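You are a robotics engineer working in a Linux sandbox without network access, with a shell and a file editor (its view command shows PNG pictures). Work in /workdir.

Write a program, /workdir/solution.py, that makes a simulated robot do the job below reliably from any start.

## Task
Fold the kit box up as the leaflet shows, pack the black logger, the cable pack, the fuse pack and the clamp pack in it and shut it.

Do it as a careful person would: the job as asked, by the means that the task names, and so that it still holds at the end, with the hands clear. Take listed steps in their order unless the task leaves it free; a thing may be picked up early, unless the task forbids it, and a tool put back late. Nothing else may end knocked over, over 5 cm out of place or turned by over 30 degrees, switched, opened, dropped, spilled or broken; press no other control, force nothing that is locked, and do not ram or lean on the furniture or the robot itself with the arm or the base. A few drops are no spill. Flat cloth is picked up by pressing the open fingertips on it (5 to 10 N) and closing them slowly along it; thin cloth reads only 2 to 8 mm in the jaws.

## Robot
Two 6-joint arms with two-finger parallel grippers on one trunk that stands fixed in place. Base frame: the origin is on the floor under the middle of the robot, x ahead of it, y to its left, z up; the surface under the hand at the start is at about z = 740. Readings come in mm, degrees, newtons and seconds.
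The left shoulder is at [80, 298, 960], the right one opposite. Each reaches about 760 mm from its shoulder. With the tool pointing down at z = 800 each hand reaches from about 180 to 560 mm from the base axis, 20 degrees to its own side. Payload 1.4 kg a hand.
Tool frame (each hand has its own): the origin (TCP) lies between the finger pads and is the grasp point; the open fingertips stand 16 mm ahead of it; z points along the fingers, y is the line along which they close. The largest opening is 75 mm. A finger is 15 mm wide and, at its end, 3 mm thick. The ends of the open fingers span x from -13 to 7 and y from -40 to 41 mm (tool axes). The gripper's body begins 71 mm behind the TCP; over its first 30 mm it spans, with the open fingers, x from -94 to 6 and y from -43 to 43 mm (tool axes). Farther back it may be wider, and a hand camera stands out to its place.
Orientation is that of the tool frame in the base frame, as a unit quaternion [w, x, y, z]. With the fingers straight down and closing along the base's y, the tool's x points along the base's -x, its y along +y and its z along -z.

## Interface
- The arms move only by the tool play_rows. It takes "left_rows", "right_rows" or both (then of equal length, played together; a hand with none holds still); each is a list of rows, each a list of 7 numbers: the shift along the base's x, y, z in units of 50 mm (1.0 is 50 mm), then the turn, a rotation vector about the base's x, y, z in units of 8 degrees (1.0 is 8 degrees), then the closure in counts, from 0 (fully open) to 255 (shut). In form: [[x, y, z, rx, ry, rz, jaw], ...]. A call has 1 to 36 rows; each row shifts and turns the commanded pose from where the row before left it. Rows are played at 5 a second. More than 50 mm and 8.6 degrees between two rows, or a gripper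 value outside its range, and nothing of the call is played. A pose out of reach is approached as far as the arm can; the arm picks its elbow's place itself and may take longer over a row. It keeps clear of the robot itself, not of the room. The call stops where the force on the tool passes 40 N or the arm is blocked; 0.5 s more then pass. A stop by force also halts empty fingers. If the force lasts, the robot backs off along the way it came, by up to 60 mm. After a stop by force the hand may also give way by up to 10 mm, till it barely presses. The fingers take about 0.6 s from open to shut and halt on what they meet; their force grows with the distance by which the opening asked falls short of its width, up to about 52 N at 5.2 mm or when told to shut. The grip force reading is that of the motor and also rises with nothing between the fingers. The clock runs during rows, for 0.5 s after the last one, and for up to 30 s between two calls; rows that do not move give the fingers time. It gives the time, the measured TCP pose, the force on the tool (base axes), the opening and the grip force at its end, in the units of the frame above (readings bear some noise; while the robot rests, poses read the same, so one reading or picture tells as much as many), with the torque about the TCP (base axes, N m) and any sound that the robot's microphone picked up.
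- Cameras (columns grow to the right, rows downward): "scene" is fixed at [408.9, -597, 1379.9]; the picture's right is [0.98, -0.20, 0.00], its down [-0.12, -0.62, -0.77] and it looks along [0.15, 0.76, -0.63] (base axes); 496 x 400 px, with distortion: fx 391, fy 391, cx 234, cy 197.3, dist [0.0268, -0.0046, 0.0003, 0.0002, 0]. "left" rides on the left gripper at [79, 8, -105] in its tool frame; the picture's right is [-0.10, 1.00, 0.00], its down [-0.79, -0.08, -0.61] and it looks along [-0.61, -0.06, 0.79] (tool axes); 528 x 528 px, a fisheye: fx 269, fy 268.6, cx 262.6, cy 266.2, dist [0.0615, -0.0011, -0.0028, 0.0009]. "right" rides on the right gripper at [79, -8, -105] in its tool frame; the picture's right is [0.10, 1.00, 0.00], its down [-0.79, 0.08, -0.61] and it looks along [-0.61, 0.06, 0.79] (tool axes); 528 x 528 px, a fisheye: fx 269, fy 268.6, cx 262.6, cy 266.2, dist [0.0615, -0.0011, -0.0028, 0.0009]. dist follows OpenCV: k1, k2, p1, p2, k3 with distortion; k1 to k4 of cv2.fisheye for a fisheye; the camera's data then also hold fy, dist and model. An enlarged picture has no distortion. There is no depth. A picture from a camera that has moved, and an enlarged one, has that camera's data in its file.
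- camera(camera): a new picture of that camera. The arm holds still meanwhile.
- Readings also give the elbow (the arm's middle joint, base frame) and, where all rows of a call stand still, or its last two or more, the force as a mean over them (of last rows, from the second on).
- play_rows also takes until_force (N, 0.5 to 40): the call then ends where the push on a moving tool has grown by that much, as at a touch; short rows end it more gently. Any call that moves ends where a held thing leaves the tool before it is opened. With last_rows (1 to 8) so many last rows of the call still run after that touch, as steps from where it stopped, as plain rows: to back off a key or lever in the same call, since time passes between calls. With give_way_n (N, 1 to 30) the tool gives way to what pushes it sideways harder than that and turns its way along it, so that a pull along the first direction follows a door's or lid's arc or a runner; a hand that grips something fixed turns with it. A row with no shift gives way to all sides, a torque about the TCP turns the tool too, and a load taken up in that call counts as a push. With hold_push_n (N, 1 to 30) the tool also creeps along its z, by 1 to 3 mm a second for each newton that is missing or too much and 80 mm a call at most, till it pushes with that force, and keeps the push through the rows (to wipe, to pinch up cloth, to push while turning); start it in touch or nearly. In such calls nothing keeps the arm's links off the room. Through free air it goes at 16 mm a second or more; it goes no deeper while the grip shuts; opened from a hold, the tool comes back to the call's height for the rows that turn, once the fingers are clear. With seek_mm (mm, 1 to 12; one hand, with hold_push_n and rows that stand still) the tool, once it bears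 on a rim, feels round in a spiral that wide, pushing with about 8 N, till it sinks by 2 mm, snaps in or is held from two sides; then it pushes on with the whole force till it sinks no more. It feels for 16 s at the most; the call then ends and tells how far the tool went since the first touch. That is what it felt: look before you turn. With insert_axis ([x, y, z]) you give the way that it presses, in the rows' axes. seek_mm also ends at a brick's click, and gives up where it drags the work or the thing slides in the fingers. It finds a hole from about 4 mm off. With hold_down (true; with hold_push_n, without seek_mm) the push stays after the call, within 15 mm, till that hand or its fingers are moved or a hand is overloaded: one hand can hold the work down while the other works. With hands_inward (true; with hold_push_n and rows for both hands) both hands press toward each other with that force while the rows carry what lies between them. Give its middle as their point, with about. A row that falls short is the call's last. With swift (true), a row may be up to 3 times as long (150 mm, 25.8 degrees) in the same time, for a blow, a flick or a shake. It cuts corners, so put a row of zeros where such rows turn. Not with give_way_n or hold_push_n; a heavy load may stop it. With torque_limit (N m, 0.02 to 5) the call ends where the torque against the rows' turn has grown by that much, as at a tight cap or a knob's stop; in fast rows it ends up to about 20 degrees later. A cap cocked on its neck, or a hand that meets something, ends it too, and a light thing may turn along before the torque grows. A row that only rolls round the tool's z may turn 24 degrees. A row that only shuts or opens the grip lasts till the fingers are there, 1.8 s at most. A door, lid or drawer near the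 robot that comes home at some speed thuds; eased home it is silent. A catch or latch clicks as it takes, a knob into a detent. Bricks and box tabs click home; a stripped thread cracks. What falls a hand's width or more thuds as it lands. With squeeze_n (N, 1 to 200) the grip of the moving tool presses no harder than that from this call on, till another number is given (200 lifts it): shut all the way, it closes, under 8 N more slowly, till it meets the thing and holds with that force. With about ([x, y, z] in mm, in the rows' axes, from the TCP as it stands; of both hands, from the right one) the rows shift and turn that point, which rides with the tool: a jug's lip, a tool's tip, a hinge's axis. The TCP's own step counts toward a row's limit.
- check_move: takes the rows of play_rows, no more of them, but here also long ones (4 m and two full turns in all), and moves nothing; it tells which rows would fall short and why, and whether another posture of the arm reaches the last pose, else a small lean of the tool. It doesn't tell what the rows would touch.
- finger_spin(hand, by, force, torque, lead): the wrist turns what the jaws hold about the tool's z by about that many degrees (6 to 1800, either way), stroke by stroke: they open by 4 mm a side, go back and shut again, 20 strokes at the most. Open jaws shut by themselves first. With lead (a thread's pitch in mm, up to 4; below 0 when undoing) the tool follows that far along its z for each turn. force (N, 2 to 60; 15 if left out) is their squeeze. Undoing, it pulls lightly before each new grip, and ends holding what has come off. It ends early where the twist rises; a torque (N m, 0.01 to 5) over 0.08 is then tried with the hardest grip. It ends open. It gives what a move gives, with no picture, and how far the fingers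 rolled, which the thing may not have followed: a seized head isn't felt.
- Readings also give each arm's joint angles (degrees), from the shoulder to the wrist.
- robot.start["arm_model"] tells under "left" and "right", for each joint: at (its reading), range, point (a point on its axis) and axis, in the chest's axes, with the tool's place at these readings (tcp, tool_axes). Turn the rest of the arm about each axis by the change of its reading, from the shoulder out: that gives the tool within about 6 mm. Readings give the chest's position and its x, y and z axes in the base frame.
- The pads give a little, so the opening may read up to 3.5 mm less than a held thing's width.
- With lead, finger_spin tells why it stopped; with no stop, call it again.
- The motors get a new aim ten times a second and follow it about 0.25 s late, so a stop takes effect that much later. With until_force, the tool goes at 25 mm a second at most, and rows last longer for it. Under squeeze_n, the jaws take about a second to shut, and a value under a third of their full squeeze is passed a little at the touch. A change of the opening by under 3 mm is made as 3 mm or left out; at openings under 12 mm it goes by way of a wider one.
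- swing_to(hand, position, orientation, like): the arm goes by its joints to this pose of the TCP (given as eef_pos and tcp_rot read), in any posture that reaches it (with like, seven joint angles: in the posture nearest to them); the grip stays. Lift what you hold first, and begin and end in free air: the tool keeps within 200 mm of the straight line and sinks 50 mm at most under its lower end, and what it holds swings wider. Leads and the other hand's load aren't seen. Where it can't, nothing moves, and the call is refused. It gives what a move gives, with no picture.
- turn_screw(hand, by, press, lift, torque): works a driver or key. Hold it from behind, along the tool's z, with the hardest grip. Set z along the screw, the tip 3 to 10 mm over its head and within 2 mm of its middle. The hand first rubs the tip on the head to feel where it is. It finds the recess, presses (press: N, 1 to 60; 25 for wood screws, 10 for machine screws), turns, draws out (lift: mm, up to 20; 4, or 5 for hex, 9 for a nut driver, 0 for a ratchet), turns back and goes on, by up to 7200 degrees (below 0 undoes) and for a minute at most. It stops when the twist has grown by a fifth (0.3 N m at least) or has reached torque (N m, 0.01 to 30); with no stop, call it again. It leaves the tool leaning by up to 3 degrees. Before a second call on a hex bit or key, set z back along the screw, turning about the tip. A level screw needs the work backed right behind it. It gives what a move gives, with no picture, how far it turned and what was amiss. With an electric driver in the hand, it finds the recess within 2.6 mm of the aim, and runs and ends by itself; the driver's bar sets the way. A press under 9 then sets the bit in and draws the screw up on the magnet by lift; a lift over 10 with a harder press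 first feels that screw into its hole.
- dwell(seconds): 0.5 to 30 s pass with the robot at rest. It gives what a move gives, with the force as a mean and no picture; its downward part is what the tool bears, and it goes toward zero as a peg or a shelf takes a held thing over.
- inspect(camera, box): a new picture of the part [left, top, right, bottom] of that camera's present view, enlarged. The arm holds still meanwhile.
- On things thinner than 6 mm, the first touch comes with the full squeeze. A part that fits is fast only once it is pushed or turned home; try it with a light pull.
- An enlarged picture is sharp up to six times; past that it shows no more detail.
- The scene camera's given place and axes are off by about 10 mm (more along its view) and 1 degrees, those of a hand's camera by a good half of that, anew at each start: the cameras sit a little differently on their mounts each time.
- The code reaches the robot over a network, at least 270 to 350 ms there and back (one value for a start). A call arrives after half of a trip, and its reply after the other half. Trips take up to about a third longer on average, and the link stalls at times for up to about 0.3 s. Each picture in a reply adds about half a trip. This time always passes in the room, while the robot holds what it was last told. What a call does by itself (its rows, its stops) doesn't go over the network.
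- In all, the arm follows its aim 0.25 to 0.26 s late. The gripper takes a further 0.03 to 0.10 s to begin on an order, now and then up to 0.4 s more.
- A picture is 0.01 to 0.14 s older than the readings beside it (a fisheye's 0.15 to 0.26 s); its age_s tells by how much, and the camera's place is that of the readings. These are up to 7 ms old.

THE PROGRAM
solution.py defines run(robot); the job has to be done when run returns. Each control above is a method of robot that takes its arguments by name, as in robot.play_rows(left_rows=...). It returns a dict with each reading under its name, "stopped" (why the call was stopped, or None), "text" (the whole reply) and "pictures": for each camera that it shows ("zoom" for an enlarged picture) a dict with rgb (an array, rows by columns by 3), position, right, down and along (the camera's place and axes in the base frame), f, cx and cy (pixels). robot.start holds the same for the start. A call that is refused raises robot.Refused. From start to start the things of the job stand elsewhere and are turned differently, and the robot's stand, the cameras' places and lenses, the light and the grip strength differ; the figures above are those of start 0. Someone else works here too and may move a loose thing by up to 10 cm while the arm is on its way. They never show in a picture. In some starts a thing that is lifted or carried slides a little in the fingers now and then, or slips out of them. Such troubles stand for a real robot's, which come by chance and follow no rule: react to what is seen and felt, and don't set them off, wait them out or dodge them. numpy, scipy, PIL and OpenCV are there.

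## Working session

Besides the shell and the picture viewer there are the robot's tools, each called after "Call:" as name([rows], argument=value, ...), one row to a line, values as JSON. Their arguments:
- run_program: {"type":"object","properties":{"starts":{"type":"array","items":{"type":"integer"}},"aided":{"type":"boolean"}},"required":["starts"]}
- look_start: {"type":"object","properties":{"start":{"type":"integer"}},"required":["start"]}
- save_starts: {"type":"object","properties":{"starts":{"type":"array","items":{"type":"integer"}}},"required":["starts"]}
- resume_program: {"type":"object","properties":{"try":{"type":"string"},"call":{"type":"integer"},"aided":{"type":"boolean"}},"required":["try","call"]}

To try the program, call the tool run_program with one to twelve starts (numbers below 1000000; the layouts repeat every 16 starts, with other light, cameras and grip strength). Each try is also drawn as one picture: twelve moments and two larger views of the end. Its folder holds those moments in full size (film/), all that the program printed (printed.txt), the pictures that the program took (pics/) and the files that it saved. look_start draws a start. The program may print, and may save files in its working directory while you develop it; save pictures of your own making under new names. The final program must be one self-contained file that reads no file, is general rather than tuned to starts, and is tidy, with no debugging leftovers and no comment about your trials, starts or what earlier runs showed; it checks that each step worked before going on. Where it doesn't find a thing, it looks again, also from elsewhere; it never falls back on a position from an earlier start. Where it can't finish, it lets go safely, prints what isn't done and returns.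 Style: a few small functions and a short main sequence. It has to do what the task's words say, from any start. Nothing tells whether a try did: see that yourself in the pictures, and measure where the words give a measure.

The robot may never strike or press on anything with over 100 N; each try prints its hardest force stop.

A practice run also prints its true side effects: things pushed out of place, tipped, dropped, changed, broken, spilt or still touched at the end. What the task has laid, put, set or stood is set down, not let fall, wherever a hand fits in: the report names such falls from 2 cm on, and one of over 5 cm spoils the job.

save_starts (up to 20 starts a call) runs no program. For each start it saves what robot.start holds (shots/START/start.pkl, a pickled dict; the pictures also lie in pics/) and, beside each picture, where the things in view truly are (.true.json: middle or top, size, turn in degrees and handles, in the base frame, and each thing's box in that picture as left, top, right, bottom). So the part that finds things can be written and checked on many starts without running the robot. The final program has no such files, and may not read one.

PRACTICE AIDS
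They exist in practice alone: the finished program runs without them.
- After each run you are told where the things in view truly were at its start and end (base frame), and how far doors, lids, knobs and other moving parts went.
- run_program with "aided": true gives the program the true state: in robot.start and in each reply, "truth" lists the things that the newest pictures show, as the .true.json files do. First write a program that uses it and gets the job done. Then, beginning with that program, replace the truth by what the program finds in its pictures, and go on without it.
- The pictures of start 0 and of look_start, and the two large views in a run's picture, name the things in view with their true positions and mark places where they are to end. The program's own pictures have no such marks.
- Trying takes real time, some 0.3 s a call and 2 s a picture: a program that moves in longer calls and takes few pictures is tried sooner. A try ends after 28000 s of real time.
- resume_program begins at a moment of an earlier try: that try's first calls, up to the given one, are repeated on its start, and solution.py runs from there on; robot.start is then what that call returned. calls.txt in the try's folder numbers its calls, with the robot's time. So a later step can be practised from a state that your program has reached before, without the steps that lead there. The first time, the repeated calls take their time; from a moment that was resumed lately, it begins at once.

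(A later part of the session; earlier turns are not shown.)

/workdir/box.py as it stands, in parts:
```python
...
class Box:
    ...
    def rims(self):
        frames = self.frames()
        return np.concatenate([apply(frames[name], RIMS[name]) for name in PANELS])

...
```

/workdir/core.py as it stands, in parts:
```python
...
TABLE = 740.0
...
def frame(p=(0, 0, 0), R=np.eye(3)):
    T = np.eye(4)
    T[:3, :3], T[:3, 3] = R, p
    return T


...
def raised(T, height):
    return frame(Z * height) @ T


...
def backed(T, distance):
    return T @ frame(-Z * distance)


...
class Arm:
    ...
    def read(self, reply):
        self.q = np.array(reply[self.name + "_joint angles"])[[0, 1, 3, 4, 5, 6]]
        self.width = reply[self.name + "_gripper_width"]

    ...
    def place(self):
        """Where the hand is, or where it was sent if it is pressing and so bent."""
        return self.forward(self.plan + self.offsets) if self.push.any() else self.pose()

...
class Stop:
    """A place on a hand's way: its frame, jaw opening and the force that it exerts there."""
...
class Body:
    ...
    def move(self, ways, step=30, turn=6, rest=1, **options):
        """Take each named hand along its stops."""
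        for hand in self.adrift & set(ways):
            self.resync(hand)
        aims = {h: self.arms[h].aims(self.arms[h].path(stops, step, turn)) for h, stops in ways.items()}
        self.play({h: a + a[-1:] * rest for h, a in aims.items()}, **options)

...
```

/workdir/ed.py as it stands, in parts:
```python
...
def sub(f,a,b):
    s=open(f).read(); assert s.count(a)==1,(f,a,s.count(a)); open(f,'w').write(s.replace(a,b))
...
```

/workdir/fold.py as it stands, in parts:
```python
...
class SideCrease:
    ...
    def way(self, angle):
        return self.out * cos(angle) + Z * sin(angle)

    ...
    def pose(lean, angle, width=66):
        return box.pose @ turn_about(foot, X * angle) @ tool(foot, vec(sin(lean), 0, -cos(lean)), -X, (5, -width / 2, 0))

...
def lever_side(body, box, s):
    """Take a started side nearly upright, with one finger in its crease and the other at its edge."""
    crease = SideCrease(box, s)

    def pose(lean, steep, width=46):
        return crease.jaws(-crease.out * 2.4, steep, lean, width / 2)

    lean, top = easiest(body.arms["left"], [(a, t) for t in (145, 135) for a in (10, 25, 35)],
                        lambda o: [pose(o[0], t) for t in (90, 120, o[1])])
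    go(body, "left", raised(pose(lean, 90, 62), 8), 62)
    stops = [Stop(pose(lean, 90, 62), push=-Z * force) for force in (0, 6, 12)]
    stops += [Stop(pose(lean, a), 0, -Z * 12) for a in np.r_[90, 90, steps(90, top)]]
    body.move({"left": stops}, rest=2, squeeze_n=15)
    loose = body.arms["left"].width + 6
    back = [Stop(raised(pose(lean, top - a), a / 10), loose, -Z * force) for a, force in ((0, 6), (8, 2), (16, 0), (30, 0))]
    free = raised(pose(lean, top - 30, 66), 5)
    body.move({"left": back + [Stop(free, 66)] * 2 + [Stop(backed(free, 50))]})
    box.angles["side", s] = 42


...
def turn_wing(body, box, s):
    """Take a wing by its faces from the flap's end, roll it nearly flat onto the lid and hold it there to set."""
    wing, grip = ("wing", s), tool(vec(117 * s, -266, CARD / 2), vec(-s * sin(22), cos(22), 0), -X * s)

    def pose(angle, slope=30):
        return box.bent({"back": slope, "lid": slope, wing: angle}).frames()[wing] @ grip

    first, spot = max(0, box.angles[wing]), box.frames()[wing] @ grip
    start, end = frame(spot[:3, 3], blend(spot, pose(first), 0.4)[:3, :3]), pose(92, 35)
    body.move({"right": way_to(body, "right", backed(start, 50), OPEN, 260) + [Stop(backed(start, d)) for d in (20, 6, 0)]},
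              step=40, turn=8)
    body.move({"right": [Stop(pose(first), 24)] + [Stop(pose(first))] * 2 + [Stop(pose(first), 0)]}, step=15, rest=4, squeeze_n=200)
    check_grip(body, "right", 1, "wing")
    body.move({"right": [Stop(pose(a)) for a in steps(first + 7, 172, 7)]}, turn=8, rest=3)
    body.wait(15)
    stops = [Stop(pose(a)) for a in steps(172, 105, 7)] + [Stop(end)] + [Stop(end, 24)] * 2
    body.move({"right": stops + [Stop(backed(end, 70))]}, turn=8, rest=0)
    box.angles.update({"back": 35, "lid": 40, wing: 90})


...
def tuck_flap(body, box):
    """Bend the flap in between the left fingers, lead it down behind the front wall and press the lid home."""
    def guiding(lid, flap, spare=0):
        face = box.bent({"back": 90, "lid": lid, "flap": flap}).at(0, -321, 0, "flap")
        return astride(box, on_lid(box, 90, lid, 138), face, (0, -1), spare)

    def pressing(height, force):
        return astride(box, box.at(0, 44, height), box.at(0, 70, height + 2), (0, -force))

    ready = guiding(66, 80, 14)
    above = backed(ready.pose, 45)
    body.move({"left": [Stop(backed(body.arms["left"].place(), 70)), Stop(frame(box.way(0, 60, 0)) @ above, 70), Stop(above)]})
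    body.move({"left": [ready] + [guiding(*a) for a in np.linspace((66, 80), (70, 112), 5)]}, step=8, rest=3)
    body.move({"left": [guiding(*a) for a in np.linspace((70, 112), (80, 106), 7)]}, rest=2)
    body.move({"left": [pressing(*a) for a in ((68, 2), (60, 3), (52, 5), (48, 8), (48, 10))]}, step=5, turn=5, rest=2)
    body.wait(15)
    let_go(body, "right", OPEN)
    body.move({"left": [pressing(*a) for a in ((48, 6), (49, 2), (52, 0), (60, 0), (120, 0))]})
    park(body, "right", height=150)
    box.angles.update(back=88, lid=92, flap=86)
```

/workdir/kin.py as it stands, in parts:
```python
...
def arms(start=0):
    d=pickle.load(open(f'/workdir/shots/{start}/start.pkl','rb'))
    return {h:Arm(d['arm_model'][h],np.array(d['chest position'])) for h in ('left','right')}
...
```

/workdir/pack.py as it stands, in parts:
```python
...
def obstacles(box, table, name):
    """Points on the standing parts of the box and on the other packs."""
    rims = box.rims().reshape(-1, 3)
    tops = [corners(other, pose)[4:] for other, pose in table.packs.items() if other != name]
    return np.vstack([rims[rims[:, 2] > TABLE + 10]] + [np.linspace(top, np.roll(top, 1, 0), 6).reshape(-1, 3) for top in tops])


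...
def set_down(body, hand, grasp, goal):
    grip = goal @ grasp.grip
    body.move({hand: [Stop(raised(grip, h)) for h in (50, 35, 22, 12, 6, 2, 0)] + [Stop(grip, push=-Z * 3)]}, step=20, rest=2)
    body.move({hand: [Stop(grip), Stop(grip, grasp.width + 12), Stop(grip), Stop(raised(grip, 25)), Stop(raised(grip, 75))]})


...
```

```bash
cd /workdir && python3 - <<'E'
from ed import *
s=open('core.py').read()
if not s.startswith('"""'):
    open('core.py','w').write('''"""Fold the kit box, pack the logger and the three packs in it, and shut it.

The hand cameras first calibrate both arms on the flat blank. A hinged model of the box is then
fitted to new pictures after each step, which shows whether the step worked and guides the next.
Lengths are in mm, angles in degrees and forces in newtons."""

'''+s)
sub('fold.py','''    back = [Stop(raised(pose(lean, top - a), a / 10), loose, -Z * force) for a, force in ((0, 6), (8, 2), (16, 0), (30, 0))]
''','''    back = [Stop(raised(pose(lean, top - a), a / 10), loose, -Z * f) for a, f in ((0, 6), (8, 2), (16, 0), (30, 0))]
''')
sub('fold.py','''    body.move({"right": [Stop(pose(first), 24)] + [Stop(pose(first))] * 2 + [Stop(pose(first), 0)]}, step=15, rest=4, squeeze_n=200)
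''','''    body.move({"right": [Stop(pose(first), jaw) for jaw in (24, 24, 24, 0)]}, step=15, rest=4, squeeze_n=200)
''')
sub('fold.py','''    body.move({"left": [Stop(backed(body.arms["left"].place(), 70)), Stop(frame(box.way(0, 60, 0)) @ above, 70), Stop(above)]})
''','''    before = frame(box.way(0, 60, 0)) @ above
    body.move({"left": [Stop(backed(body.arms["left"].place(), 70)), Stop(before, 70), Stop(above)]})
''')
sub('pack.py','''    return np.vstack([rims[rims[:, 2] > TABLE + 10]] + [np.linspace(top, np.roll(top, 1, 0), 6).reshape(-1, 3) for top in tops])
''','''    edges = [np.linspace(top, np.roll(top, 1, 0), 6).reshape(-1, 3) for top in tops]
    return np.vstack([rims[rims[:, 2] > TABLE + 10], *edges])
''')
sub('pack.py','''    body.move({hand: [Stop(raised(grip, h)) for h in (50, 35, 22, 12, 6, 2, 0)] + [Stop(grip, push=-Z * 3)]}, step=20, rest=2)
''','''    down = [Stop(raised(grip, h)) for h in (50, 35, 22, 12, 6, 2, 0)]
    body.move({hand: down + [Stop(grip, push=-Z * 3)]}, step=20, rest=2)
''')
E
python3 mk.py final && mkdir -p old/v111 && cp core.py box.py cal.py table.py act.py fold.py pack.py main.py solution.py old/v111/ && awk 'length>125' solution.py | wc -l && grep -n -i "trial\|debug\|start [0-9]\|truth\|pickle" solution.py; python3 -c "import solution" && md5sum solution.py && echo BUILT
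```

```text
1
3b1d8e96ca48528636ccb105d9a6ac03  solution.py
BUILT
```

Call:
run_program(starts=[1005,1006,1007,1008,1009,1010,1011,1012,1013,1014,1015,1016], aided=false)

```text
start 1005: the program ran to its end; ended at 1264 s after 440 calls; force stops 0; side effects: none; picture: runs/111_start1005/film.png
truly, at the start (base frame, mm): kit box middle [443.0, 120.0, 741.0], turned -173.0 degrees; black logger middle [343.0, -296.0, 749.0], turned 59.0 degrees; kit box inside top [443.0, 119.0, 743.0], turned -173.0 degrees; cable pack middle [537.0, -328.0, 749.0], turned 2.0 degrees; fuse pack middle [352.0, 429.0, 748.0], turned 20.0 degrees; clamp pack middle [482.0, 400.0, 749.0], turned -171.0 degrees; kit box right lid wing middle [364.0, -111.0, 741.0], turned to 0.0 degrees (shut 90.0, open 0.0); kit box right back ear middle [341.0, -3.0, 741.0], turned to 0.0 degrees (shut 90.0, open 0.0); kit box lid middle [468.0, -96.0, 741.0], turned to 0.0 degrees (shut 90.0, open 0.0); kit box right front ear middle [315.0, 218.0, 741.0], turned to -0.0 degrees (shut 90.0, open 0.0); kit box inner wall middle [423.0, 286.0, 741.0], turned to -0.0 degrees (shut 90.0, open 0.0); kit box wall top middle [427.0, 258.0, 741.0], turned to -0.0 degrees (shut 90.0, open 0.0); kit box front wall middle [430.0, 231.0, 741.0], turned to -0.0 degrees (shut 90.0, open 0.0); kit box back wall middle [456.0, 10.0, 741.0], turned to -0.0 degrees (shut 90.0, open 0.0); kit box lid flap middle [480.0, -196.0, 741.0], turned to 0.0 degrees (shut 90.0, open 0.0); kit box right side middle [328.0, 107.0, 741.0], turned to 0.0 degrees (shut 90.0, open 0.0)
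truly, at the end (base frame, mm): kit box middle [389.0, 26.0, 741.0], turned -172.0 degrees; kit box inside top [389.0, 24.0, 743.0], turned -172.0 degrees; kit box wall top middle [378.0, 109.0, 791.0], turned to 89.3 degrees (shut 90.0, open 0.0); kit box right front ear middle [316.0, 101.0, 766.0], turned to 89.6 degrees (shut 90.0, open 0.0); kit box front wall middle [377.0, 112.0, 766.0], turned to 89.4 degrees (shut 90.0, open 0.0); kit box inner wall middle [378.0, 105.0, 766.0], turned to 89.8 degrees (shut 90.0, open 0.0); kit box lid flap middle [379.0, 101.0, 764.0], turned to 86.3 degrees (shut 90.0, open 0.0); kit box right back ear middle [336.0, -65.0, 766.0], turned to 89.5 degrees (shut 90.0, open 0.0); folded blue t-shirt middle [457.0, -536.0, 769.0], turned -89.0 degrees; kit box back wall middle [400.0, -60.0, 766.0], turned to 88.7 degrees (shut 90.0, open 0.0); folded blue t-shirt middle [474.0, -531.0, 749.0], turned -91.0 degrees; kit box lid middle [389.0, 20.0, 787.0], turned to 93.6 degrees (shut 90.0, open 0.0); kit box right side middle [298.0, 14.0, 766.0], turned to 89.8 degrees (shut 90.0, open 0.0); kit box right lid wing middle [303.0, 11.0, 768.0], turned to 92.0 degrees (shut 90.0, open 0.0); kit box left lid wing middle [474.0, 34.0, 768.0], turned to 93.9 degrees (shut 90.0, open 0.0); kit box left side middle [480.0, 38.0, 766.0], turned to 89.5 degrees (shut 90.0, open 0.0)
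truly, parts that move: kit box right lid wing turns from 90 (shut) to 0 (open) degrees: 0 at the start, -2.2 to 154.2 on the way, 92 at the end; kit box right back ear turns from 90 (shut) to 0 (open) degrees: 0 at the start, -8.4 to 164.2 on the way, 89.5 at the end; kit box lid turns from 90 (shut) to 0 (open) degrees: 0 at the start, -0.8 to 93.6 on the way, 93.6 at the end; kit box right front ear turns from 90 (shut) to 0 (open) degrees: -0 at the start, -8.5 to 165 on the way, 89.6 at the end; kit box inner wall turns from 90 (shut) to 0 (open) degrees: -0 at the start, -0 to 107.1 on the way, 89.8 at the end; kit box wall top turns from 90 (shut) to 0 (open) degrees: -0 at the start, -0 to 97.9 on the way, 89.3 at the end; kit box front wall turns from 90 (shut) to 0 (open) degrees: -0 at the start, -0.3 to 90.6 on the way, 89.4 at the end; kit box back wall turns from 90 (shut) to 0 (open) degrees: -0 at the start, -1.1 to 90.5 on the way, 88.7 at the end

start 1006: the program ran to its end; ended at 1282 s after 441 calls; force stops 0; side effects: none; picture: runs/111_start1006/film.png
truly, at the start (base frame, mm): kit box middle [500.0, 137.0, 741.0], turned 176.0 degrees; black logger middle [329.0, -218.0, 749.0], turned 121.0 degrees; kit box inside top [500.0, 135.0, 743.0], turned 176.0 degrees; cable pack middle [552.0, -273.0, 749.0], turned 14.0 degrees; fuse pack middle [358.0, 442.0, 748.0], turned 47.0 degrees; clamp pack middle [552.0, 472.0, 749.0], turned -34.0 degrees; kit box right front ear middle [391.0, 256.0, 741.0], turned to -0.0 degrees (shut 90.0, open 0.0); kit box right side middle [384.0, 144.0, 741.0], turned to 0.0 degrees (shut 90.0, open 0.0); kit box right lid wing middle [381.0, -76.0, 741.0], turned to 0.0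 degrees (shut 90.0, open 0.0); kit box right back ear middle [378.0, 34.0, 741.0], turned to 0.0 degrees (shut 90.0, open 0.0); kit box front wall middle [507.0, 248.0, 741.0], turned to -0.0 degrees (shut 90.0, open 0.0); kit box wall top middle [509.0, 276.0, 741.0], turned to -0.0 degrees (shut 90.0, open 0.0); kit box inner wall middle [510.0, 303.0, 741.0], turned to 0.0 degrees (shut 90.0, open 0.0); kit box lid middle [487.0, -80.0, 741.0], turned to 0.0 degrees (shut 90.0, open 0.0); kit box back wall middle [493.0, 26.0, 741.0], turned to -0.0 degrees (shut 90.0, open 0.0); kit box lid flap middle [481.0, -181.0, 741.0], turned to 0.0 degrees (shut 90.0, open 0.0)
truly, at the end (base frame, mm): kit box middle [388.0, 25.0, 741.0], turned -171.0 degrees; kit box inside top [388.0, 23.0, 743.0], turned -171.0 degrees; kit box wall top middle [374.0, 107.0, 791.0], turned to 88.6 degrees (shut 90.0, open 0.0); kit box front wall middle [374.0, 110.0, 766.0], turned to 89.4 degrees (shut 90.0, open 0.0); kit box inner wall middle [375.0, 103.0, 767.0], turned to 90.6 degrees (shut 90.0, open 0.0); kit box lid flap middle [376.0, 99.0, 766.0], turned to 85.8 degrees (shut 90.0, open 0.0); folded blue t-shirt middle [457.0, -486.0, 769.0], turned -89.0 degrees; folded blue t-shirt middle [474.0, -481.0, 749.0], turned -91.0 degrees; kit box right back ear middle [338.0, -68.0, 766.0], turned to 89.4 degrees (shut 90.0, open 0.0); kit box back wall middle [402.0, -62.0, 766.0], turned to 87.5 degrees (shut 90.0, open 0.0); kit box lid middle [389.0, 18.0, 788.0], turned to 94.0 degrees (shut 90.0, open 0.0); kit box right side middle [297.0, 10.0, 766.0], turned to 90.0 degrees (shut 90.0, open 0.0); kit box right lid wing middle [303.0, 7.0, 769.0], turned to 92.1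 degrees (shut 90.0, open 0.0); kit box left lid wing middle [473.0, 34.0, 769.0], turned to 94.6 degrees (shut 90.0, open 0.0); kit box left side middle [478.0, 39.0, 766.0], turned to 89.6 degrees (shut 90.0, open 0.0)
truly, parts that move: kit box right front ear turns from 90 (shut) to 0 (open) degrees: -0 at the start, -7 to 165.2 on the way, 89.6 at the end; kit box right side turns from 90 (shut) to 0 (open) degrees: 0 at the start, 0 to 139.8 on the way, 90 at the end; kit box right lid wing turns from 90 (shut) to 0 (open) degrees: 0 at the start, -2.1 to 154.2 on the way, 92.1 at the end; kit box right back ear turns from 90 (shut) to 0 (open) degrees: 0 at the start, -7.1 to 164.8 on the way, 89.4 at the end; kit box front wall turns from 90 (shut) to 0 (open) degrees: -0 at the start, -0.6 to 90.6 on the way, 89.4 at the end; kit box wall top turns from 90 (shut) to 0 (open) degrees: -0 at the start, -0 to 98.2 on the way, 88.6 at the end; kit box inner wall turns from 90 (shut) to 0 (open) degrees: 0 at the start, 0 to 110.4 on the way, 90.6 at the end; kit box lid turns from 90 (shut) to 0 (open) degrees: 0 at the start, -0.8 to 94 on the way, 94 at the end

start 1007: the program ran to its end; ended at 1465 s after 533 calls; force stops 0; side effects: none; picture: runs/111_start1007/film.png
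truly, at the start (base frame, mm): kit box middle [444.0, 173.0, 741.0], turned 159.0 degrees; black logger middle [351.0, -225.0, 749.0], turned 169.0 degrees; kit box inside top [443.0, 171.0, 743.0], turned 159.0 degrees; cable pack middle [567.0, -149.0, 749.0], turned -143.0 degrees; fuse pack middle [365.0, 394.0, 748.0], turned -101.0 degrees; clamp pack middle [549.0, 433.0, 749.0], turned -110.0 degrees; kit box right lid wing middle [267.0, 4.0, 741.0], turned to 0.0 degrees (shut 90.0, open 0.0); kit box lid middle [367.0, -30.0, 741.0], turned to 0.0 degrees (shut 90.0, open 0.0); kit box lid flap middle [331.0, -125.0, 741.0], turned to 0.0 degrees (shut 90.0, open 0.0); kit box right back ear middle [296.0, 110.0, 741.0], turned to 0.0 degrees (shut 90.0, open 0.0); kit box back wall middle [405.0, 69.0, 741.0], turned to -0.0 degrees (shut 90.0, open 0.0); kit box right side middle [335.0, 214.0, 741.0], turned to 0.0 degrees (shut 90.0, open 0.0); kit box right front ear middle [375.0, 319.0, 741.0], turned to -0.0 degrees (shut 90.0, open 0.0); kit box left lid wing middle [465.0, -71.0, 741.0], turned to 0.0 degrees (shut 90.0, open 0.0); kit box left back ear middle [513.0, 28.0, 741.0], turned to 0.0 degrees (shut 90.0, open 0.0); kit box front wall middle [483.0, 277.0, 741.0], turned to -0.0 degrees (shut 90.0, open 0.0)
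truly, at the end (base frame, mm): kit box middle [374.0, 28.0, 741.0], turned -171.0 degrees; kit box inside top [375.0, 27.0, 743.0], turned -171.0 degrees; kit box wall top middle [362.0, 111.0, 791.0], turned to 86.9 degrees (shut 90.0, open 0.0); kit box front wall middle [361.0, 114.0, 766.0], turned to 89.4 degrees (shut 90.0, open 0.0); kit box right front ear middle [300.0, 101.0, 766.0], turned to 89.6 degrees (shut 90.0, open 0.0); kit box inner wall middle [362.0, 107.0, 767.0], turned to 92.2 degrees (shut 90.0, open 0.0); kit box lid flap middle [363.0, 103.0, 765.0], turned to 85.6 degrees (shut 90.0, open 0.0); folded blue t-shirt middle [457.0, -486.0, 769.0], turned -89.0 degrees; kit box right back ear middle [324.0, -64.0, 766.0], turned to 89.4 degrees (shut 90.0, open 0.0); folded blue t-shirt middle [474.0, -481.0, 749.0], turned -91.0 degrees; kit box back wall middle [388.0, -58.0, 766.0], turned to 87.6 degrees (shut 90.0, open 0.0); kit box lid middle [375.0, 21.0, 788.0], turned to 94.2 degrees (shut 90.0, open 0.0); kit box right side middle [284.0, 14.0, 766.0], turned to 89.6 degrees (shut 90.0, open 0.0); kit box right lid wing middle [289.0, 11.0, 769.0], turned to 91.7 degrees (shut 90.0, open 0.0); kit box left lid wing middle [459.0, 37.0, 769.0], turned to 95.0 degrees (shut 90.0, open 0.0); kit box left side middle [465.0, 42.0, 766.0], turned to 89.6 degrees (shut 90.0, open 0.0)
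truly, parts that move: kit box right lid wing turns from 90 (shut) to 0 (open) degrees: 0 at the start, -1.9 to 153.6 on the way, 91.7 at the end; kit box lid turns from 90 (shut) to 0 (open) degrees: 0 at the start, -0.8 to 94.3 on the way, 94.2 at the end; kit box lid flap turns from 90 (shut) to 0 (open) degrees: 0 at the start, -14.9 to 137.2 on the way, 85.6 at the end; kit box right back ear turns from 90 (shut) to 0 (open) degrees: 0 at the start, -6.7 to 165.8 on the way, 89.4 at the end; kit box back wall turns from 90 (shut) to 0 (open) degrees: -0 at the start, -1.9 to 90.5 on the way, 87.6 at the end; kit box right side turns from 90 (shut) to 0 (open) degrees: 0 at the start, -0.1 to 139.5 on the way, 89.6 at the end; kit box right front ear turns from 90 (shut) to 0 (open) degrees: -0 at the start, -6.6 to 165.3 on the way, 89.6 at the end; kit box left lid wing turns from 90 (shut) to 0 (open) degrees: 0 at the start, -1.9 to 159.4 on the way, 95 at the end

start 1008: the program ran to its end; ended at 1468 s after 526 calls; force stops 0; side effects: none; picture: runs/111_start1008/film.png
truly, at the start (base frame, mm): kit box middle [523.0, 170.0, 741.0], turned -173.0 degrees; black logger middle [376.0, -225.0, 749.0], turned -36.0 degrees; kit box inside top [524.0, 168.0, 743.0], turned -173.0 degrees; cable pack middle [596.0, -217.0, 749.0], turned 20.0 degrees; fuse pack middle [368.0, 373.0, 748.0], turned 26.0 degrees; clamp pack middle [637.0, 454.0, 749.0], turned 5.0 degrees; kit box right front ear middle [395.0, 268.0, 741.0], turned to -0.0 degrees (shut 90.0, open 0.0); kit box right side middle [408.0, 157.0, 741.0], turned to 0.0 degrees (shut 90.0, open 0.0); kit box front wall middle [511.0, 281.0, 741.0], turned to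 -0.0 degrees (shut 90.0, open 0.0); kit box wall top middle [507.0, 308.0, 741.0], turned to -0.0 degrees (shut 90.0, open 0.0); kit box inner wall middle [504.0, 336.0, 741.0], turned to -0.0 degrees (shut 90.0, open 0.0); kit box right lid wing middle [444.0, -61.0, 741.0], turned to 0.0 degrees (shut 90.0, open 0.0); kit box right back ear middle [421.0, 47.0, 741.0], turned to 0.0 degrees (shut 90.0, open 0.0); kit box back wall middle [536.0, 60.0, 741.0], turned to -0.0 degrees (shut 90.0, open 0.0); kit box lid middle [549.0, -46.0, 741.0], turned to 0.0 degrees (shut 90.0, open 0.0); kit box left front ear middle [626.0, 295.0, 741.0], turned to -0.0 degrees (shut 90.0, open 0.0)
truly, at the end (base frame, mm): kit box middle [393.0, 27.0, 741.0], turned -171.0 degrees; kit box inside top [393.0, 25.0, 743.0], turned -171.0 degrees; kit box wall top middle [380.0, 109.0, 791.0], turned to 87.4 degrees (shut 90.0, open 0.0); kit box front wall middle [379.0, 112.0, 766.0], turned to 89.4 degrees (shut 90.0, open 0.0); kit box inner wall middle [381.0, 105.0, 767.0], turned to 91.7 degrees (shut 90.0, open 0.0); kit box lid flap middle [381.0, 101.0, 767.0], turned to 85.9 degrees (shut 90.0, open 0.0); kit box right back ear middle [343.0, -66.0, 766.0], turned to 89.5 degrees (shut 90.0, open 0.0); folded blue t-shirt middle [507.0, -486.0, 769.0], turned -89.0 degrees; kit box back wall middle [407.0, -60.0, 766.0], turned to 87.5 degrees (shut 90.0, open 0.0); folded blue t-shirt middle [524.0, -481.0, 749.0], turned -91.0 degrees; kit box lid middle [394.0, 20.0, 789.0], turned to 93.8 degrees (shut 90.0, open 0.0); kit box right side middle [303.0, 12.0, 766.0], turned to 90.8 degrees (shut 90.0, open 0.0); kit box right lid wing middle [309.0, 9.0, 770.0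], turned to 93.3 degrees (shut 90.0, open 0.0); kit box left lid wing middle [479.0, 36.0, 769.0], turned to 91.9 degrees (shut 90.0, open 0.0); kit box left side middle [483.0, 41.0, 766.0], turned to 89.6 degrees (shut 90.0, open 0.0)
truly, parts that move: kit box right front ear turns from 90 (shut) to 0 (open) degrees: -0 at the start, -1.6 to 164.6 on the way, 89.6 at the end; kit box right side turns from 90 (shut) to 0 (open) degrees: 0 at the start, -0.1 to 136.2 on the way, 90.8 at the end; kit box front wall turns from 90 (shut) to 0 (open) degrees: -0 at the start, -0.4 to 90.6 on the way, 89.4 at the end; kit box wall top turns from 90 (shut) to 0 (open) degrees: -0 at the start, -0 to 97.7 on the way, 87.4 at the end; kit box inner wall turns from 90 (shut) to 0 (open) degrees: -0 at the start, -0 to 110.5 on the way, 91.7 at the end; kit box right lid wing turns from 90 (shut) to 0 (open) degrees: 0 at the start, -1.2 to 156.4 on the way, 93.3 at the end; kit box right back ear turns from 90 (shut) to 0 (open) degrees: 0 at the start, -2.2 to 165.9 on the way, 89.5 at the end; kit box back wall turns from 90 (shut) to 0 (open) degrees: -0 at the start, -1.8 to 90.5 on the way, 87.5 at the end

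start 1009: the program ran to its end; ended at 1369 s after 499 calls; force stops 0; side effects: none; picture: runs/111_start1009/film.png
truly, at the start (base frame, mm): kit box middle [454.0, 86.0, 741.0], turned 172.0 degrees; black logger middle [383.0, -314.0, 749.0], turned -25.0 degrees; kit box inside top [454.0, 84.0, 743.0], turned 172.0 degrees; cable pack middle [532.0, -316.0, 749.0], turned -177.0 degrees; fuse pack middle [395.0, 337.0, 748.0], turned 119.0 degrees; clamp pack middle [639.0, 270.0, 749.0], turned -58.0 degrees; kit box right lid wing middle [318.0, -117.0, 741.0], turned to 0.0 degrees (shut 90.0, open 0.0); kit box right front ear middle [355.0, 214.0, 741.0], turned to -0.0 degrees (shut 90.0, open 0.0); kit box right side middle [339.0, 102.0, 741.0], turned to 0.0 degrees (shut 90.0, open 0.0); kit box lid middle [423.0, -129.0, 741.0], turned to 0.0 degrees (shut 90.0, open 0.0); kit box right back ear middle [323.0, -7.0, 741.0], turned to 0.0 degrees (shut 90.0, open 0.0); kit box lid flap middle [408.0, -230.0, 741.0], turned to 0.0 degrees (shut 90.0, open 0.0); kit box front wall middle [470.0, 196.0, 741.0], turned to -0.0 degrees (shut 90.0, open 0.0); kit box back wall middle [438.0, -24.0, 741.0], turned to -0.0 degrees (shut 90.0, open 0.0); kit box wall top middle [474.0, 224.0, 741.0], turned to -0.0 degrees (shut 90.0, open 0.0); kit box inner wall middle [477.0, 251.0, 741.0], turned to -0.0 degrees (shut 90.0, open 0.0)
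truly, at the end (base frame, mm): kit box middle [374.0, 38.0, 741.0], turned -171.0 degrees; kit box inside top [375.0, 36.0, 743.0], turned -171.0 degrees; kit box wall top middle [360.0, 120.0, 791.0], turned to 88.5 degrees (shut 90.0, open 0.0); kit box front wall middle [360.0, 123.0, 766.0], turned to 89.4 degrees (shut 90.0, open 0.0); kit box inner wall middle [361.0, 116.0, 767.0], turned to 90.7 degrees (shut 90.0, open 0.0); kit box lid flap middle [362.0, 112.0, 766.0], turned to 85.7 degrees (shut 90.0, open 0.0); kit box right back ear middle [325.0, -55.0, 766.0], turned to 89.4 degrees (shut 90.0, open 0.0); folded blue t-shirt middle [457.0, -536.0, 769.0], turned -89.0 degrees; kit box back wall middle [389.0, -49.0, 766.0], turned to 87.5 degrees (shut 90.0, open 0.0); folded blue t-shirt middle [474.0, -531.0, 749.0], turned -91.0 degrees; kit box lid middle [375.0, 31.0, 788.0], turned to 94.1 degrees (shut 90.0, open 0.0); kit box right side middle [284.0, 22.0, 766.0], turned to 90.1 degrees (shut 90.0, open 0.0); kit box right lid wing middle [291.0, 19.0, 769.0], turned to 95.0 degrees (shut 90.0, open 0.0); kit box left lid wing middle [460.0, 47.0, 769.0], turned to 93.6 degrees (shut 90.0, open 0.0); kit box left side middle [465.0, 53.0, 766.0], turned to 89.6 degrees (shut 90.0, open 0.0)
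truly, parts that move: kit box right lid wing turns from 90 (shut) to 0 (open) degrees: 0 at the start, -2.2 to 159.1 on the way, 95 at the end; kit box right front ear turns from 90 (shut) to 0 (open) degrees: -0 at the start, -6.2 to 164.7 on the way, 89.6 at the end; kit box right side turns from 90 (shut) to 0 (open) degrees: 0 at the start, -0.2 to 139.6 on the way, 90.1 at the end; kit box lid turns from 90 (shut) to 0 (open) degrees: 0 at the start, -0.7 to 94.2 on the way, 94.1 at the end; kit box right back ear turns from 90 (shut) to 0 (open) degrees: 0 at the start, -6.5 to 165.6 on the way, 89.4 at the end; kit box lid flap turns from 90 (shut) to 0 (open) degrees: 0 at the start, -14.2 to 138.4 on the way, 85.7 at the end; kit box front wall turns from 90 (shut) to 0 (open) degrees: -0 at the start, -1.1 to 90.6 on the way, 89.4 at the end; kit box back wall turns from 90 (shut) to 0 (open) degrees: -0 at the start, -1.3 to 90.5 on the way, 87.5 at the end

start 1010: the program ran to its end; ended at 1334 s after 475 calls; force stops 0; side effects: none; picture: runs/111_start1010/film.png
truly, at the start (base frame, mm): kit box middle [436.0, 93.0, 741.0], turned -161.0 degrees; black logger middle [360.0, -265.0, 749.0], turned 119.0 degrees; kit box inside top [436.0, 91.0, 743.0], turned -161.0 degrees; cable pack middle [669.0, -349.0, 749.0], turned -16.0 degrees; fuse pack middle [467.0, 375.0, 748.0], turned 107.0 degrees; clamp pack middle [586.0, 285.0, 749.0], turned -28.0 degrees; kit box right back ear middle [363.0, -50.0, 741.0], turned to 0.0 degrees (shut 90.0, open 0.0); kit box right lid wing middle [409.0, -151.0, 741.0], turned to 0.0 degrees (shut 90.0, open 0.0); kit box right side middle [326.0, 54.0, 741.0], turned to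 0.0 degrees (shut 90.0, open 0.0); kit box back wall middle [473.0, -12.0, 741.0], turned to -0.0 degrees (shut 90.0, open 0.0); kit box right front ear middle [289.0, 160.0, 741.0], turned to -0.0 degrees (shut 90.0, open 0.0); kit box lid middle [508.0, -112.0, 741.0], turned to 0.0 degrees (shut 90.0, open 0.0); kit box front wall middle [399.0, 198.0, 741.0], turned to -0.0 degrees (shut 90.0, open 0.0); kit box wall top middle [389.0, 224.0, 741.0], turned to -0.0 degrees (shut 90.0, open 0.0); kit box inner wall middle [380.0, 250.0, 741.0], turned to -0.0 degrees (shut 90.0, open 0.0); kit box lid flap middle [542.0, -208.0, 741.0], turned to 0.0 degrees (shut 90.0, open 0.0)
truly, at the end (base frame, mm): kit box middle [381.0, 32.0, 741.0], turned -170.0 degrees; kit box inside top [381.0, 31.0, 743.0], turned -170.0 degrees; kit box wall top middle [367.0, 115.0, 791.0], turned to 89.2 degrees (shut 90.0, open 0.0); kit box front wall middle [366.0, 118.0, 766.0], turned to 89.4 degrees (shut 90.0, open 0.0); kit box inner wall middle [367.0, 111.0, 766.0], turned to 90.0 degrees (shut 90.0, open 0.0); kit box lid flap middle [368.0, 106.0, 765.0], turned to 85.4 degrees (shut 90.0, open 0.0); kit box right back ear middle [332.0, -61.0, 766.0], turned to 89.5 degrees (shut 90.0, open 0.0); kit box back wall middle [396.0, -54.0, 766.0], turned to 87.6 degrees (shut 90.0, open 0.0); kit box lid middle [382.0, 25.0, 788.0], turned to 94.3 degrees (shut 90.0, open 0.0); kit box right side middle [291.0, 17.0, 766.0], turned to 90.9 degrees (shut 90.0, open 0.0); kit box right lid wing middle [297.0, 13.0, 769.0], turned to 94.1 degrees (shut 90.0, open 0.0); folded blue t-shirt middle [457.0, -586.0, 769.0], turned -89.0 degrees; folded blue t-shirt middle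 [474.0, -581.0, 749.0], turned -91.0 degrees; kit box left lid wing middle [466.0, 42.0, 769.0], turned to 95.2 degrees (shut 90.0, open 0.0); kit box left side middle [471.0, 48.0, 766.0], turned to 89.6 degrees (shut 90.0, open 0.0)
truly, parts that move: kit box right back ear turns from 90 (shut) to 0 (open) degrees: 0 at the start, -7.8 to 164.9 on the way, 89.5 at the end; kit box right lid wing turns from 90 (shut) to 0 (open) degrees: 0 at the start, -2.7 to 159.3 on the way, 94.1 at the end; kit box right side turns from 90 (shut) to 0 (open) degrees: 0 at the start, -0.2 to 140.5 on the way, 90.9 at the end; kit box back wall turns from 90 (shut) to 0 (open) degrees: -0 at the start, -1.7 to 90.5 on the way, 87.6 at the end; kit box right front ear turns from 90 (shut) to 0 (open) degrees: -0 at the start, -7.7 to 164.8 on the way, 89.6 at the end; kit box lid turns from 90 (shut) to 0 (open) degrees: 0 at the start, -0.8 to 94.4 on the way, 94.3 at the end; kit box front wall turns from 90 (shut) to 0 (open) degrees: -0 at the start, -0.3 to 90.5 on the way, 89.4 at the end; kit box wall top turns from 90 (shut) to 0 (open) degrees: -0 at the start, -0 to 97.9 on the way, 89.2 at the end

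start 1011: the program ran to its end; ended at 1391 s after 497 calls; force stops 0; side effects: none; picture: runs/111_start1011/film.png
truly, at the start (base frame, mm): kit box middle [416.0, 49.0, 741.0], turned 132.0 degrees; black logger middle [327.0, -356.0, 749.0], turned 165.0 degrees; kit box inside top [415.0, 48.0, 743.0], turned 132.0 degrees; cable pack middle [573.0, -334.0, 749.0], turned 0.0 degrees; fuse pack middle [496.0, 298.0, 748.0], turned 165.0 degrees; clamp pack middle [359.0, 284.0, 749.0], turned 56.0 degrees; kit box right side middle [338.0, 136.0, 741.0], turned to 0.0 degrees (shut 90.0, open 0.0); kit box right front ear middle [422.0, 211.0, 741.0], turned to -0.0 degrees (shut 90.0, open 0.0); kit box left lid wing middle [323.0, -177.0, 741.0], turned to 0.0 degrees (shut 90.0, open 0.0); kit box lid middle [255.0, -96.0, 741.0], turned to -0.0 degrees (shut 90.0, open 0.0); kit box lid flap middle [179.0, -164.0, 741.0], turned to 0.0 degrees (shut 90.0, open 0.0); kit box front wall middle [499.0, 124.0, 741.0], turned to -0.0 degrees (shut 90.0, open 0.0); kit box right back ear middle [256.0, 61.0, 741.0], turned to 0.0 degrees (shut 90.0, open 0.0); kit box left back ear middle [412.0, -111.0, 741.0], turned to 0.0 degrees (shut 90.0, open 0.0); kit box back wall middle [334.0, -25.0, 741.0], turned to -0.0 degrees (shut 90.0, open 0.0); kit box wall top middle [520.0, 142.0, 741.0], turned to -0.0 degrees (shut 90.0, open 0.0)
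truly, at the end (base frame, mm): kit box middle [375.0, 29.0, 741.0], turned -171.0 degrees; kit box inside top [375.0, 28.0, 743.0], turned -171.0 degrees; kit box wall top middle [361.0, 112.0, 791.0], turned to 88.4 degrees (shut 90.0, open 0.0); kit box front wall middle [361.0, 115.0, 766.0], turned to 89.4 degrees (shut 90.0, open 0.0); kit box inner wall middle [362.0, 108.0, 767.0], turned to 90.7 degrees (shut 90.0, open 0.0); kit box lid flap middle [362.0, 104.0, 764.0], turned to 85.2 degrees (shut 90.0, open 0.0); kit box right back ear middle [325.0, -63.0, 766.0], turned to 89.5 degrees (shut 90.0, open 0.0); kit box back wall middle [389.0, -57.0, 766.0], turned to 87.8 degrees (shut 90.0, open 0.0); kit box lid middle [376.0, 23.0, 787.0], turned to 94.5 degrees (shut 90.0, open 0.0); folded blue t-shirt middle [407.0, -586.0, 769.0], turned -89.0 degrees; kit box right side middle [284.0, 15.0, 766.0], turned to 90.1 degrees (shut 90.0, open 0.0); kit box right lid wing middle [291.0, 11.0, 768.0], turned to 93.9 degrees (shut 90.0, open 0.0); folded blue t-shirt middle [424.0, -581.0, 749.0], turned -91.0 degrees; kit box left side middle [465.0, 44.0, 766.0], turned to 89.6 degrees (shut 90.0, open 0.0); kit box left lid wing middle [460.0, 39.0, 768.0], turned to 94.5 degrees (shut 90.0, open 0.0)
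truly, parts that move: kit box right side turns from 90 (shut) to 0 (open) degrees: 0 at the start, -0.1 to 139.8 on the way, 90.1 at the end; kit box right front ear turns from 90 (shut) to 0 (open) degrees: -0 at the start, -6.4 to 165.8 on the way, 89.6 at the end; kit box left lid wing turns from 90 (shut) to 0 (open) degrees: 0 at the start, -1.3 to 158.5 on the way, 94.5 at the end; kit box lid turns from 90 (shut) to 0 (open) degrees: -0 at the start, -0.7 to 94.5 on the way, 94.5 at the end; kit box lid flap turns from 90 (shut) to 0 (open) degrees: 0 at the start, -14 to 137.8 on the way, 85.2 at the end; kit box front wall turns from 90 (shut) to 0 (open) degrees: -0 at the start, -0.6 to 90.6 on the way, 89.4 at the end; kit box right back ear turns from 90 (shut) to 0 (open) degrees: 0 at the start, -6.6 to 166.4 on the way, 89.5 at the end; kit box left back ear turns from 90 (shut) to 0 (open) degrees: 0 at the start, -25.7 to 160.8 on the way, 89.4 at the end

start 1012: the program ran to its end; ended at 1440 s after 488 calls; force stops 0; side effects: none; picture: runs/111_start1012/film.png
truly, at the start (base frame, mm): kit box middle [344.0, 240.0, 741.0], turned -164.0 degrees; black logger middle [242.0, -141.0, 749.0], turned -90.0 degrees; kit box inside top [345.0, 239.0, 743.0], turned -164.0 degrees; cable pack middle [452.0, -201.0, 749.0], turned -13.0 degrees; fuse pack middle [381.0, 515.0, 748.0], turned -39.0 degrees; clamp pack middle [204.0, 436.0, 749.0], turned 12.0 degrees; kit box right lid wing middle [302.0, -1.0, 741.0], turned to 0.0 degrees (shut 90.0, open 0.0); kit box right back ear middle [263.0, 102.0, 741.0], turned to 0.0 degrees (shut 90.0, open 0.0); kit box wall top middle [306.0, 374.0, 741.0], turned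 to -0.0 degrees (shut 90.0, open 0.0); kit box lid middle [404.0, 31.0, 741.0], turned to 0.0 degrees (shut 90.0, open 0.0); kit box inner wall middle [299.0, 401.0, 741.0], turned to -0.0 degrees (shut 90.0, open 0.0); kit box front wall middle [314.0, 348.0, 741.0], turned to -0.0 degrees (shut 90.0, open 0.0); kit box back wall middle [375.0, 133.0, 741.0], turned to -0.0 degrees (shut 90.0, open 0.0); kit box right side middle [233.0, 209.0, 741.0], turned to 0.0 degrees (shut 90.0, open 0.0); kit box right front ear middle [202.0, 317.0, 741.0], turned to -0.0 degrees (shut 90.0, open 0.0); kit box left front ear middle [425.0, 380.0, 741.0], turned to -0.0 degrees (shut 90.0, open 0.0)
truly, at the end (base frame, mm): kit box middle [382.0, 28.0, 741.0], turned -173.0 degrees; kit box inside top [382.0, 26.0, 743.0], turned -173.0 degrees; folded blue t-shirt middle [357.0, -436.0, 769.0], turned -89.0 degrees; folded blue t-shirt middle [374.0, -431.0, 749.0], turned -91.0 degrees; kit box wall top middle [371.0, 110.0, 791.0], turned to 89.6 degrees (shut 90.0, open 0.0); kit box right front ear middle [309.0, 103.0, 766.0], turned to 89.6 degrees (shut 90.0, open 0.0); kit box front wall middle [371.0, 114.0, 766.0], turned to 89.4 degrees (shut 90.0, open 0.0); kit box inner wall middle [372.0, 107.0, 766.0], turned to 89.6 degrees (shut 90.0, open 0.0); kit box lid flap middle [372.0, 102.0, 767.0], turned to 86.1 degrees (shut 90.0, open 0.0); kit box right back ear middle [329.0, -63.0, 766.0], turned to 89.4 degrees (shut 90.0, open 0.0); kit box back wall middle [393.0, -59.0, 766.0], turned to 87.5 degrees (shut 90.0, open 0.0); kit box lid middle [383.0, 21.0, 789.0], turned to 93.7 degrees (shut 90.0, open 0.0); kit box right side middle [291.0, 16.0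, 766.0], turned to 89.9 degrees (shut 90.0, open 0.0); kit box right lid wing middle [297.0, 13.0, 770.0], turned to 92.5 degrees (shut 90.0, open 0.0); kit box left lid wing middle [468.0, 34.0, 770.0], turned to 91.3 degrees (shut 90.0, open 0.0); kit box left side middle [473.0, 39.0, 766.0], turned to 89.6 degrees (shut 90.0, open 0.0)
truly, parts that move: kit box right lid wing turns from 90 (shut) to 0 (open) degrees: 0 at the start, -1.8 to 155 on the way, 92.5 at the end; kit box right back ear turns from 90 (shut) to 0 (open) degrees: 0 at the start, -5.2 to 165.6 on the way, 89.4 at the end; kit box wall top turns from 90 (shut) to 0 (open) degrees: -0 at the start, -0 to 97.9 on the way, 89.6 at the end; kit box lid turns from 90 (shut) to 0 (open) degrees: 0 at the start, -0.7 to 93.9 on the way, 93.7 at the end; kit box inner wall turns from 90 (shut) to 0 (open) degrees: -0 at the start, -0 to 109.3 on the way, 89.6 at the end; kit box front wall turns from 90 (shut) to 0 (open) degrees: -0 at the start, -3.4 to 90.6 on the way, 89.4 at the end; kit box back wall turns from 90 (shut) to 0 (open) degrees: -0 at the start, -1.7 to 90.5 on the way, 87.5 at the end; kit box right side turns from 90 (shut) to 0 (open) degrees: 0 at the start, 0 to 138.7 on the way, 89.9 at the end

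start 1013: the program ran to its end; ended at 1440 s after 500 calls; force stops 1, the hardest at 40 N; side effects: none; picture: runs/111_start1013/film.png
truly, at the start (base frame, mm): kit box middle [400.0, 219.0, 741.0], turned -159.0 degrees; black logger middle [360.0, -154.0, 749.0], turned -137.0 degrees; kit box inside top [401.0, 218.0, 743.0], turned -159.0 degrees; cable pack middle [562.0, -183.0, 749.0], turned 24.0 degrees; fuse pack middle [475.0, 432.0, 748.0], turned -168.0 degrees; clamp pack middle [317.0, 485.0, 749.0], turned 112.0 degrees; kit box right back ear middle [331.0, 74.0, 741.0], turned to 0.0 degrees (shut 90.0, open 0.0); kit box right lid wing middle [380.0, -24.0, 741.0], turned to 0.0 degrees (shut 90.0, open 0.0); kit box right front ear middle [252.0, 283.0, 741.0], turned to -0.0 degrees (shut 90.0, open 0.0); kit box right side middle [292.0, 178.0, 741.0], turned to 0.0 degrees (shut 90.0, open 0.0); kit box front wall middle [360.0, 323.0, 741.0], turned to -0.0 degrees (shut 90.0, open 0.0); kit box wall top middle [350.0, 349.0, 741.0], turned to -0.0 degrees (shut 90.0, open 0.0); kit box inner wall middle [340.0, 375.0, 741.0], turned to -0.0 degrees (shut 90.0, open 0.0); kit box lid middle [478.0, 16.0, 741.0], turned to 0.0 degrees (shut 90.0, open 0.0); kit box back wall middle [440.0, 115.0, 741.0], turned to -0.0 degrees (shut 90.0, open 0.0); kit box lid flap middle [514.0, -78.0, 741.0], turned to 0.0 degrees (shut 90.0, open 0.0)
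truly, at the end (base frame, mm): kit box middle [382.0, 13.0, 741.0], turned -174.0 degrees; black logger middle [342.0, 38.0, 752.0], turned -173.0 degrees; kit box inside top [382.0, 11.0, 743.0], turned -174.0 degrees; cable pack middle [350.0, -24.0, 752.0], turned 7.0 degrees; fuse pack middle [431.0, -13.0, 751.0], turned -174.0 degrees; clamp pack middle [412.0, 49.0, 752.0], turned 6.0 degrees; kit box right lid wing middle [305.0, -87.0, 861.0], turned to 90.7 degrees (shut 90.0, open 0.0); kit box lid flap middle [391.0, -78.0, 957.0], turned to 30.2 degrees (shut 90.0, open 0.0); kit box lid middle [393.0, -97.0, 860.0], turned to 46.0 degrees (shut 90.0, open 0.0); folded blue t-shirt middle [457.0, -436.0, 769.0], turned -89.0 degrees; kit box wall top middle [373.0, 96.0, 790.0], turned to 91.0 degrees (shut 90.0, open 0.0); folded blue t-shirt middle [474.0, -431.0, 749.0], turned -91.0 degrees; kit box front wall middle [373.0, 99.0, 766.0], turned to 89.4 degrees (shut 90.0, open 0.0); kit box inner wall middle [373.0, 92.0, 766.0], turned to 88.2 degrees (shut 90.0, open 0.0); kit box right back ear middle [327.0, -77.0, 766.0], turned to 89.0 degrees (shut 90.0, open 0.0); kit box back wall middle [392.0, -89.0, 760.0], turned to 49.5 degrees (shut 90.0, open 0.0)
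truly, parts that move: kit box right back ear turns from 90 (shut) to 0 (open) degrees: 0 at the start, -7 to 164.6 on the way, 89 at the end; kit box right lid wing turns from 90 (shut) to 0 (open) degrees: 0 at the start, -2.1 to 153 on the way, 90.7 at the end; kit box right front ear turns from 90 (shut) to 0 (open) degrees: -0 at the start, -6.9 to 165.4 on the way, 89.6 at the end; kit box right side turns from 90 (shut) to 0 (open) degrees: 0 at the start, 0 to 139.9 on the way, 89.6 at the end; kit box front wall turns from 90 (shut) to 0 (open) degrees: -0 at the start, -5.2 to 90.6 on the way, 89.4 at the end; kit box wall top turns from 90 (shut) to 0 (open) degrees: -0 at the start, -0 to 97.6 on the way, 91 at the end; kit box inner wall turns from 90 (shut) to 0 (open) degrees: -0 at the start, -0 to 109.4 on the way, 88.2 at the end; kit box lid turns from 90 (shut) to 0 (open) degrees: 0 at the start, -0.8 to 89 on the way, 46 at the end
Stopped: the box could not be made out. Not done: shutting the box.

start 1014: the program ran to its end; ended at 1499 s after 504 calls; force stops 0; side effects: none; picture: runs/111_start1014/film.png
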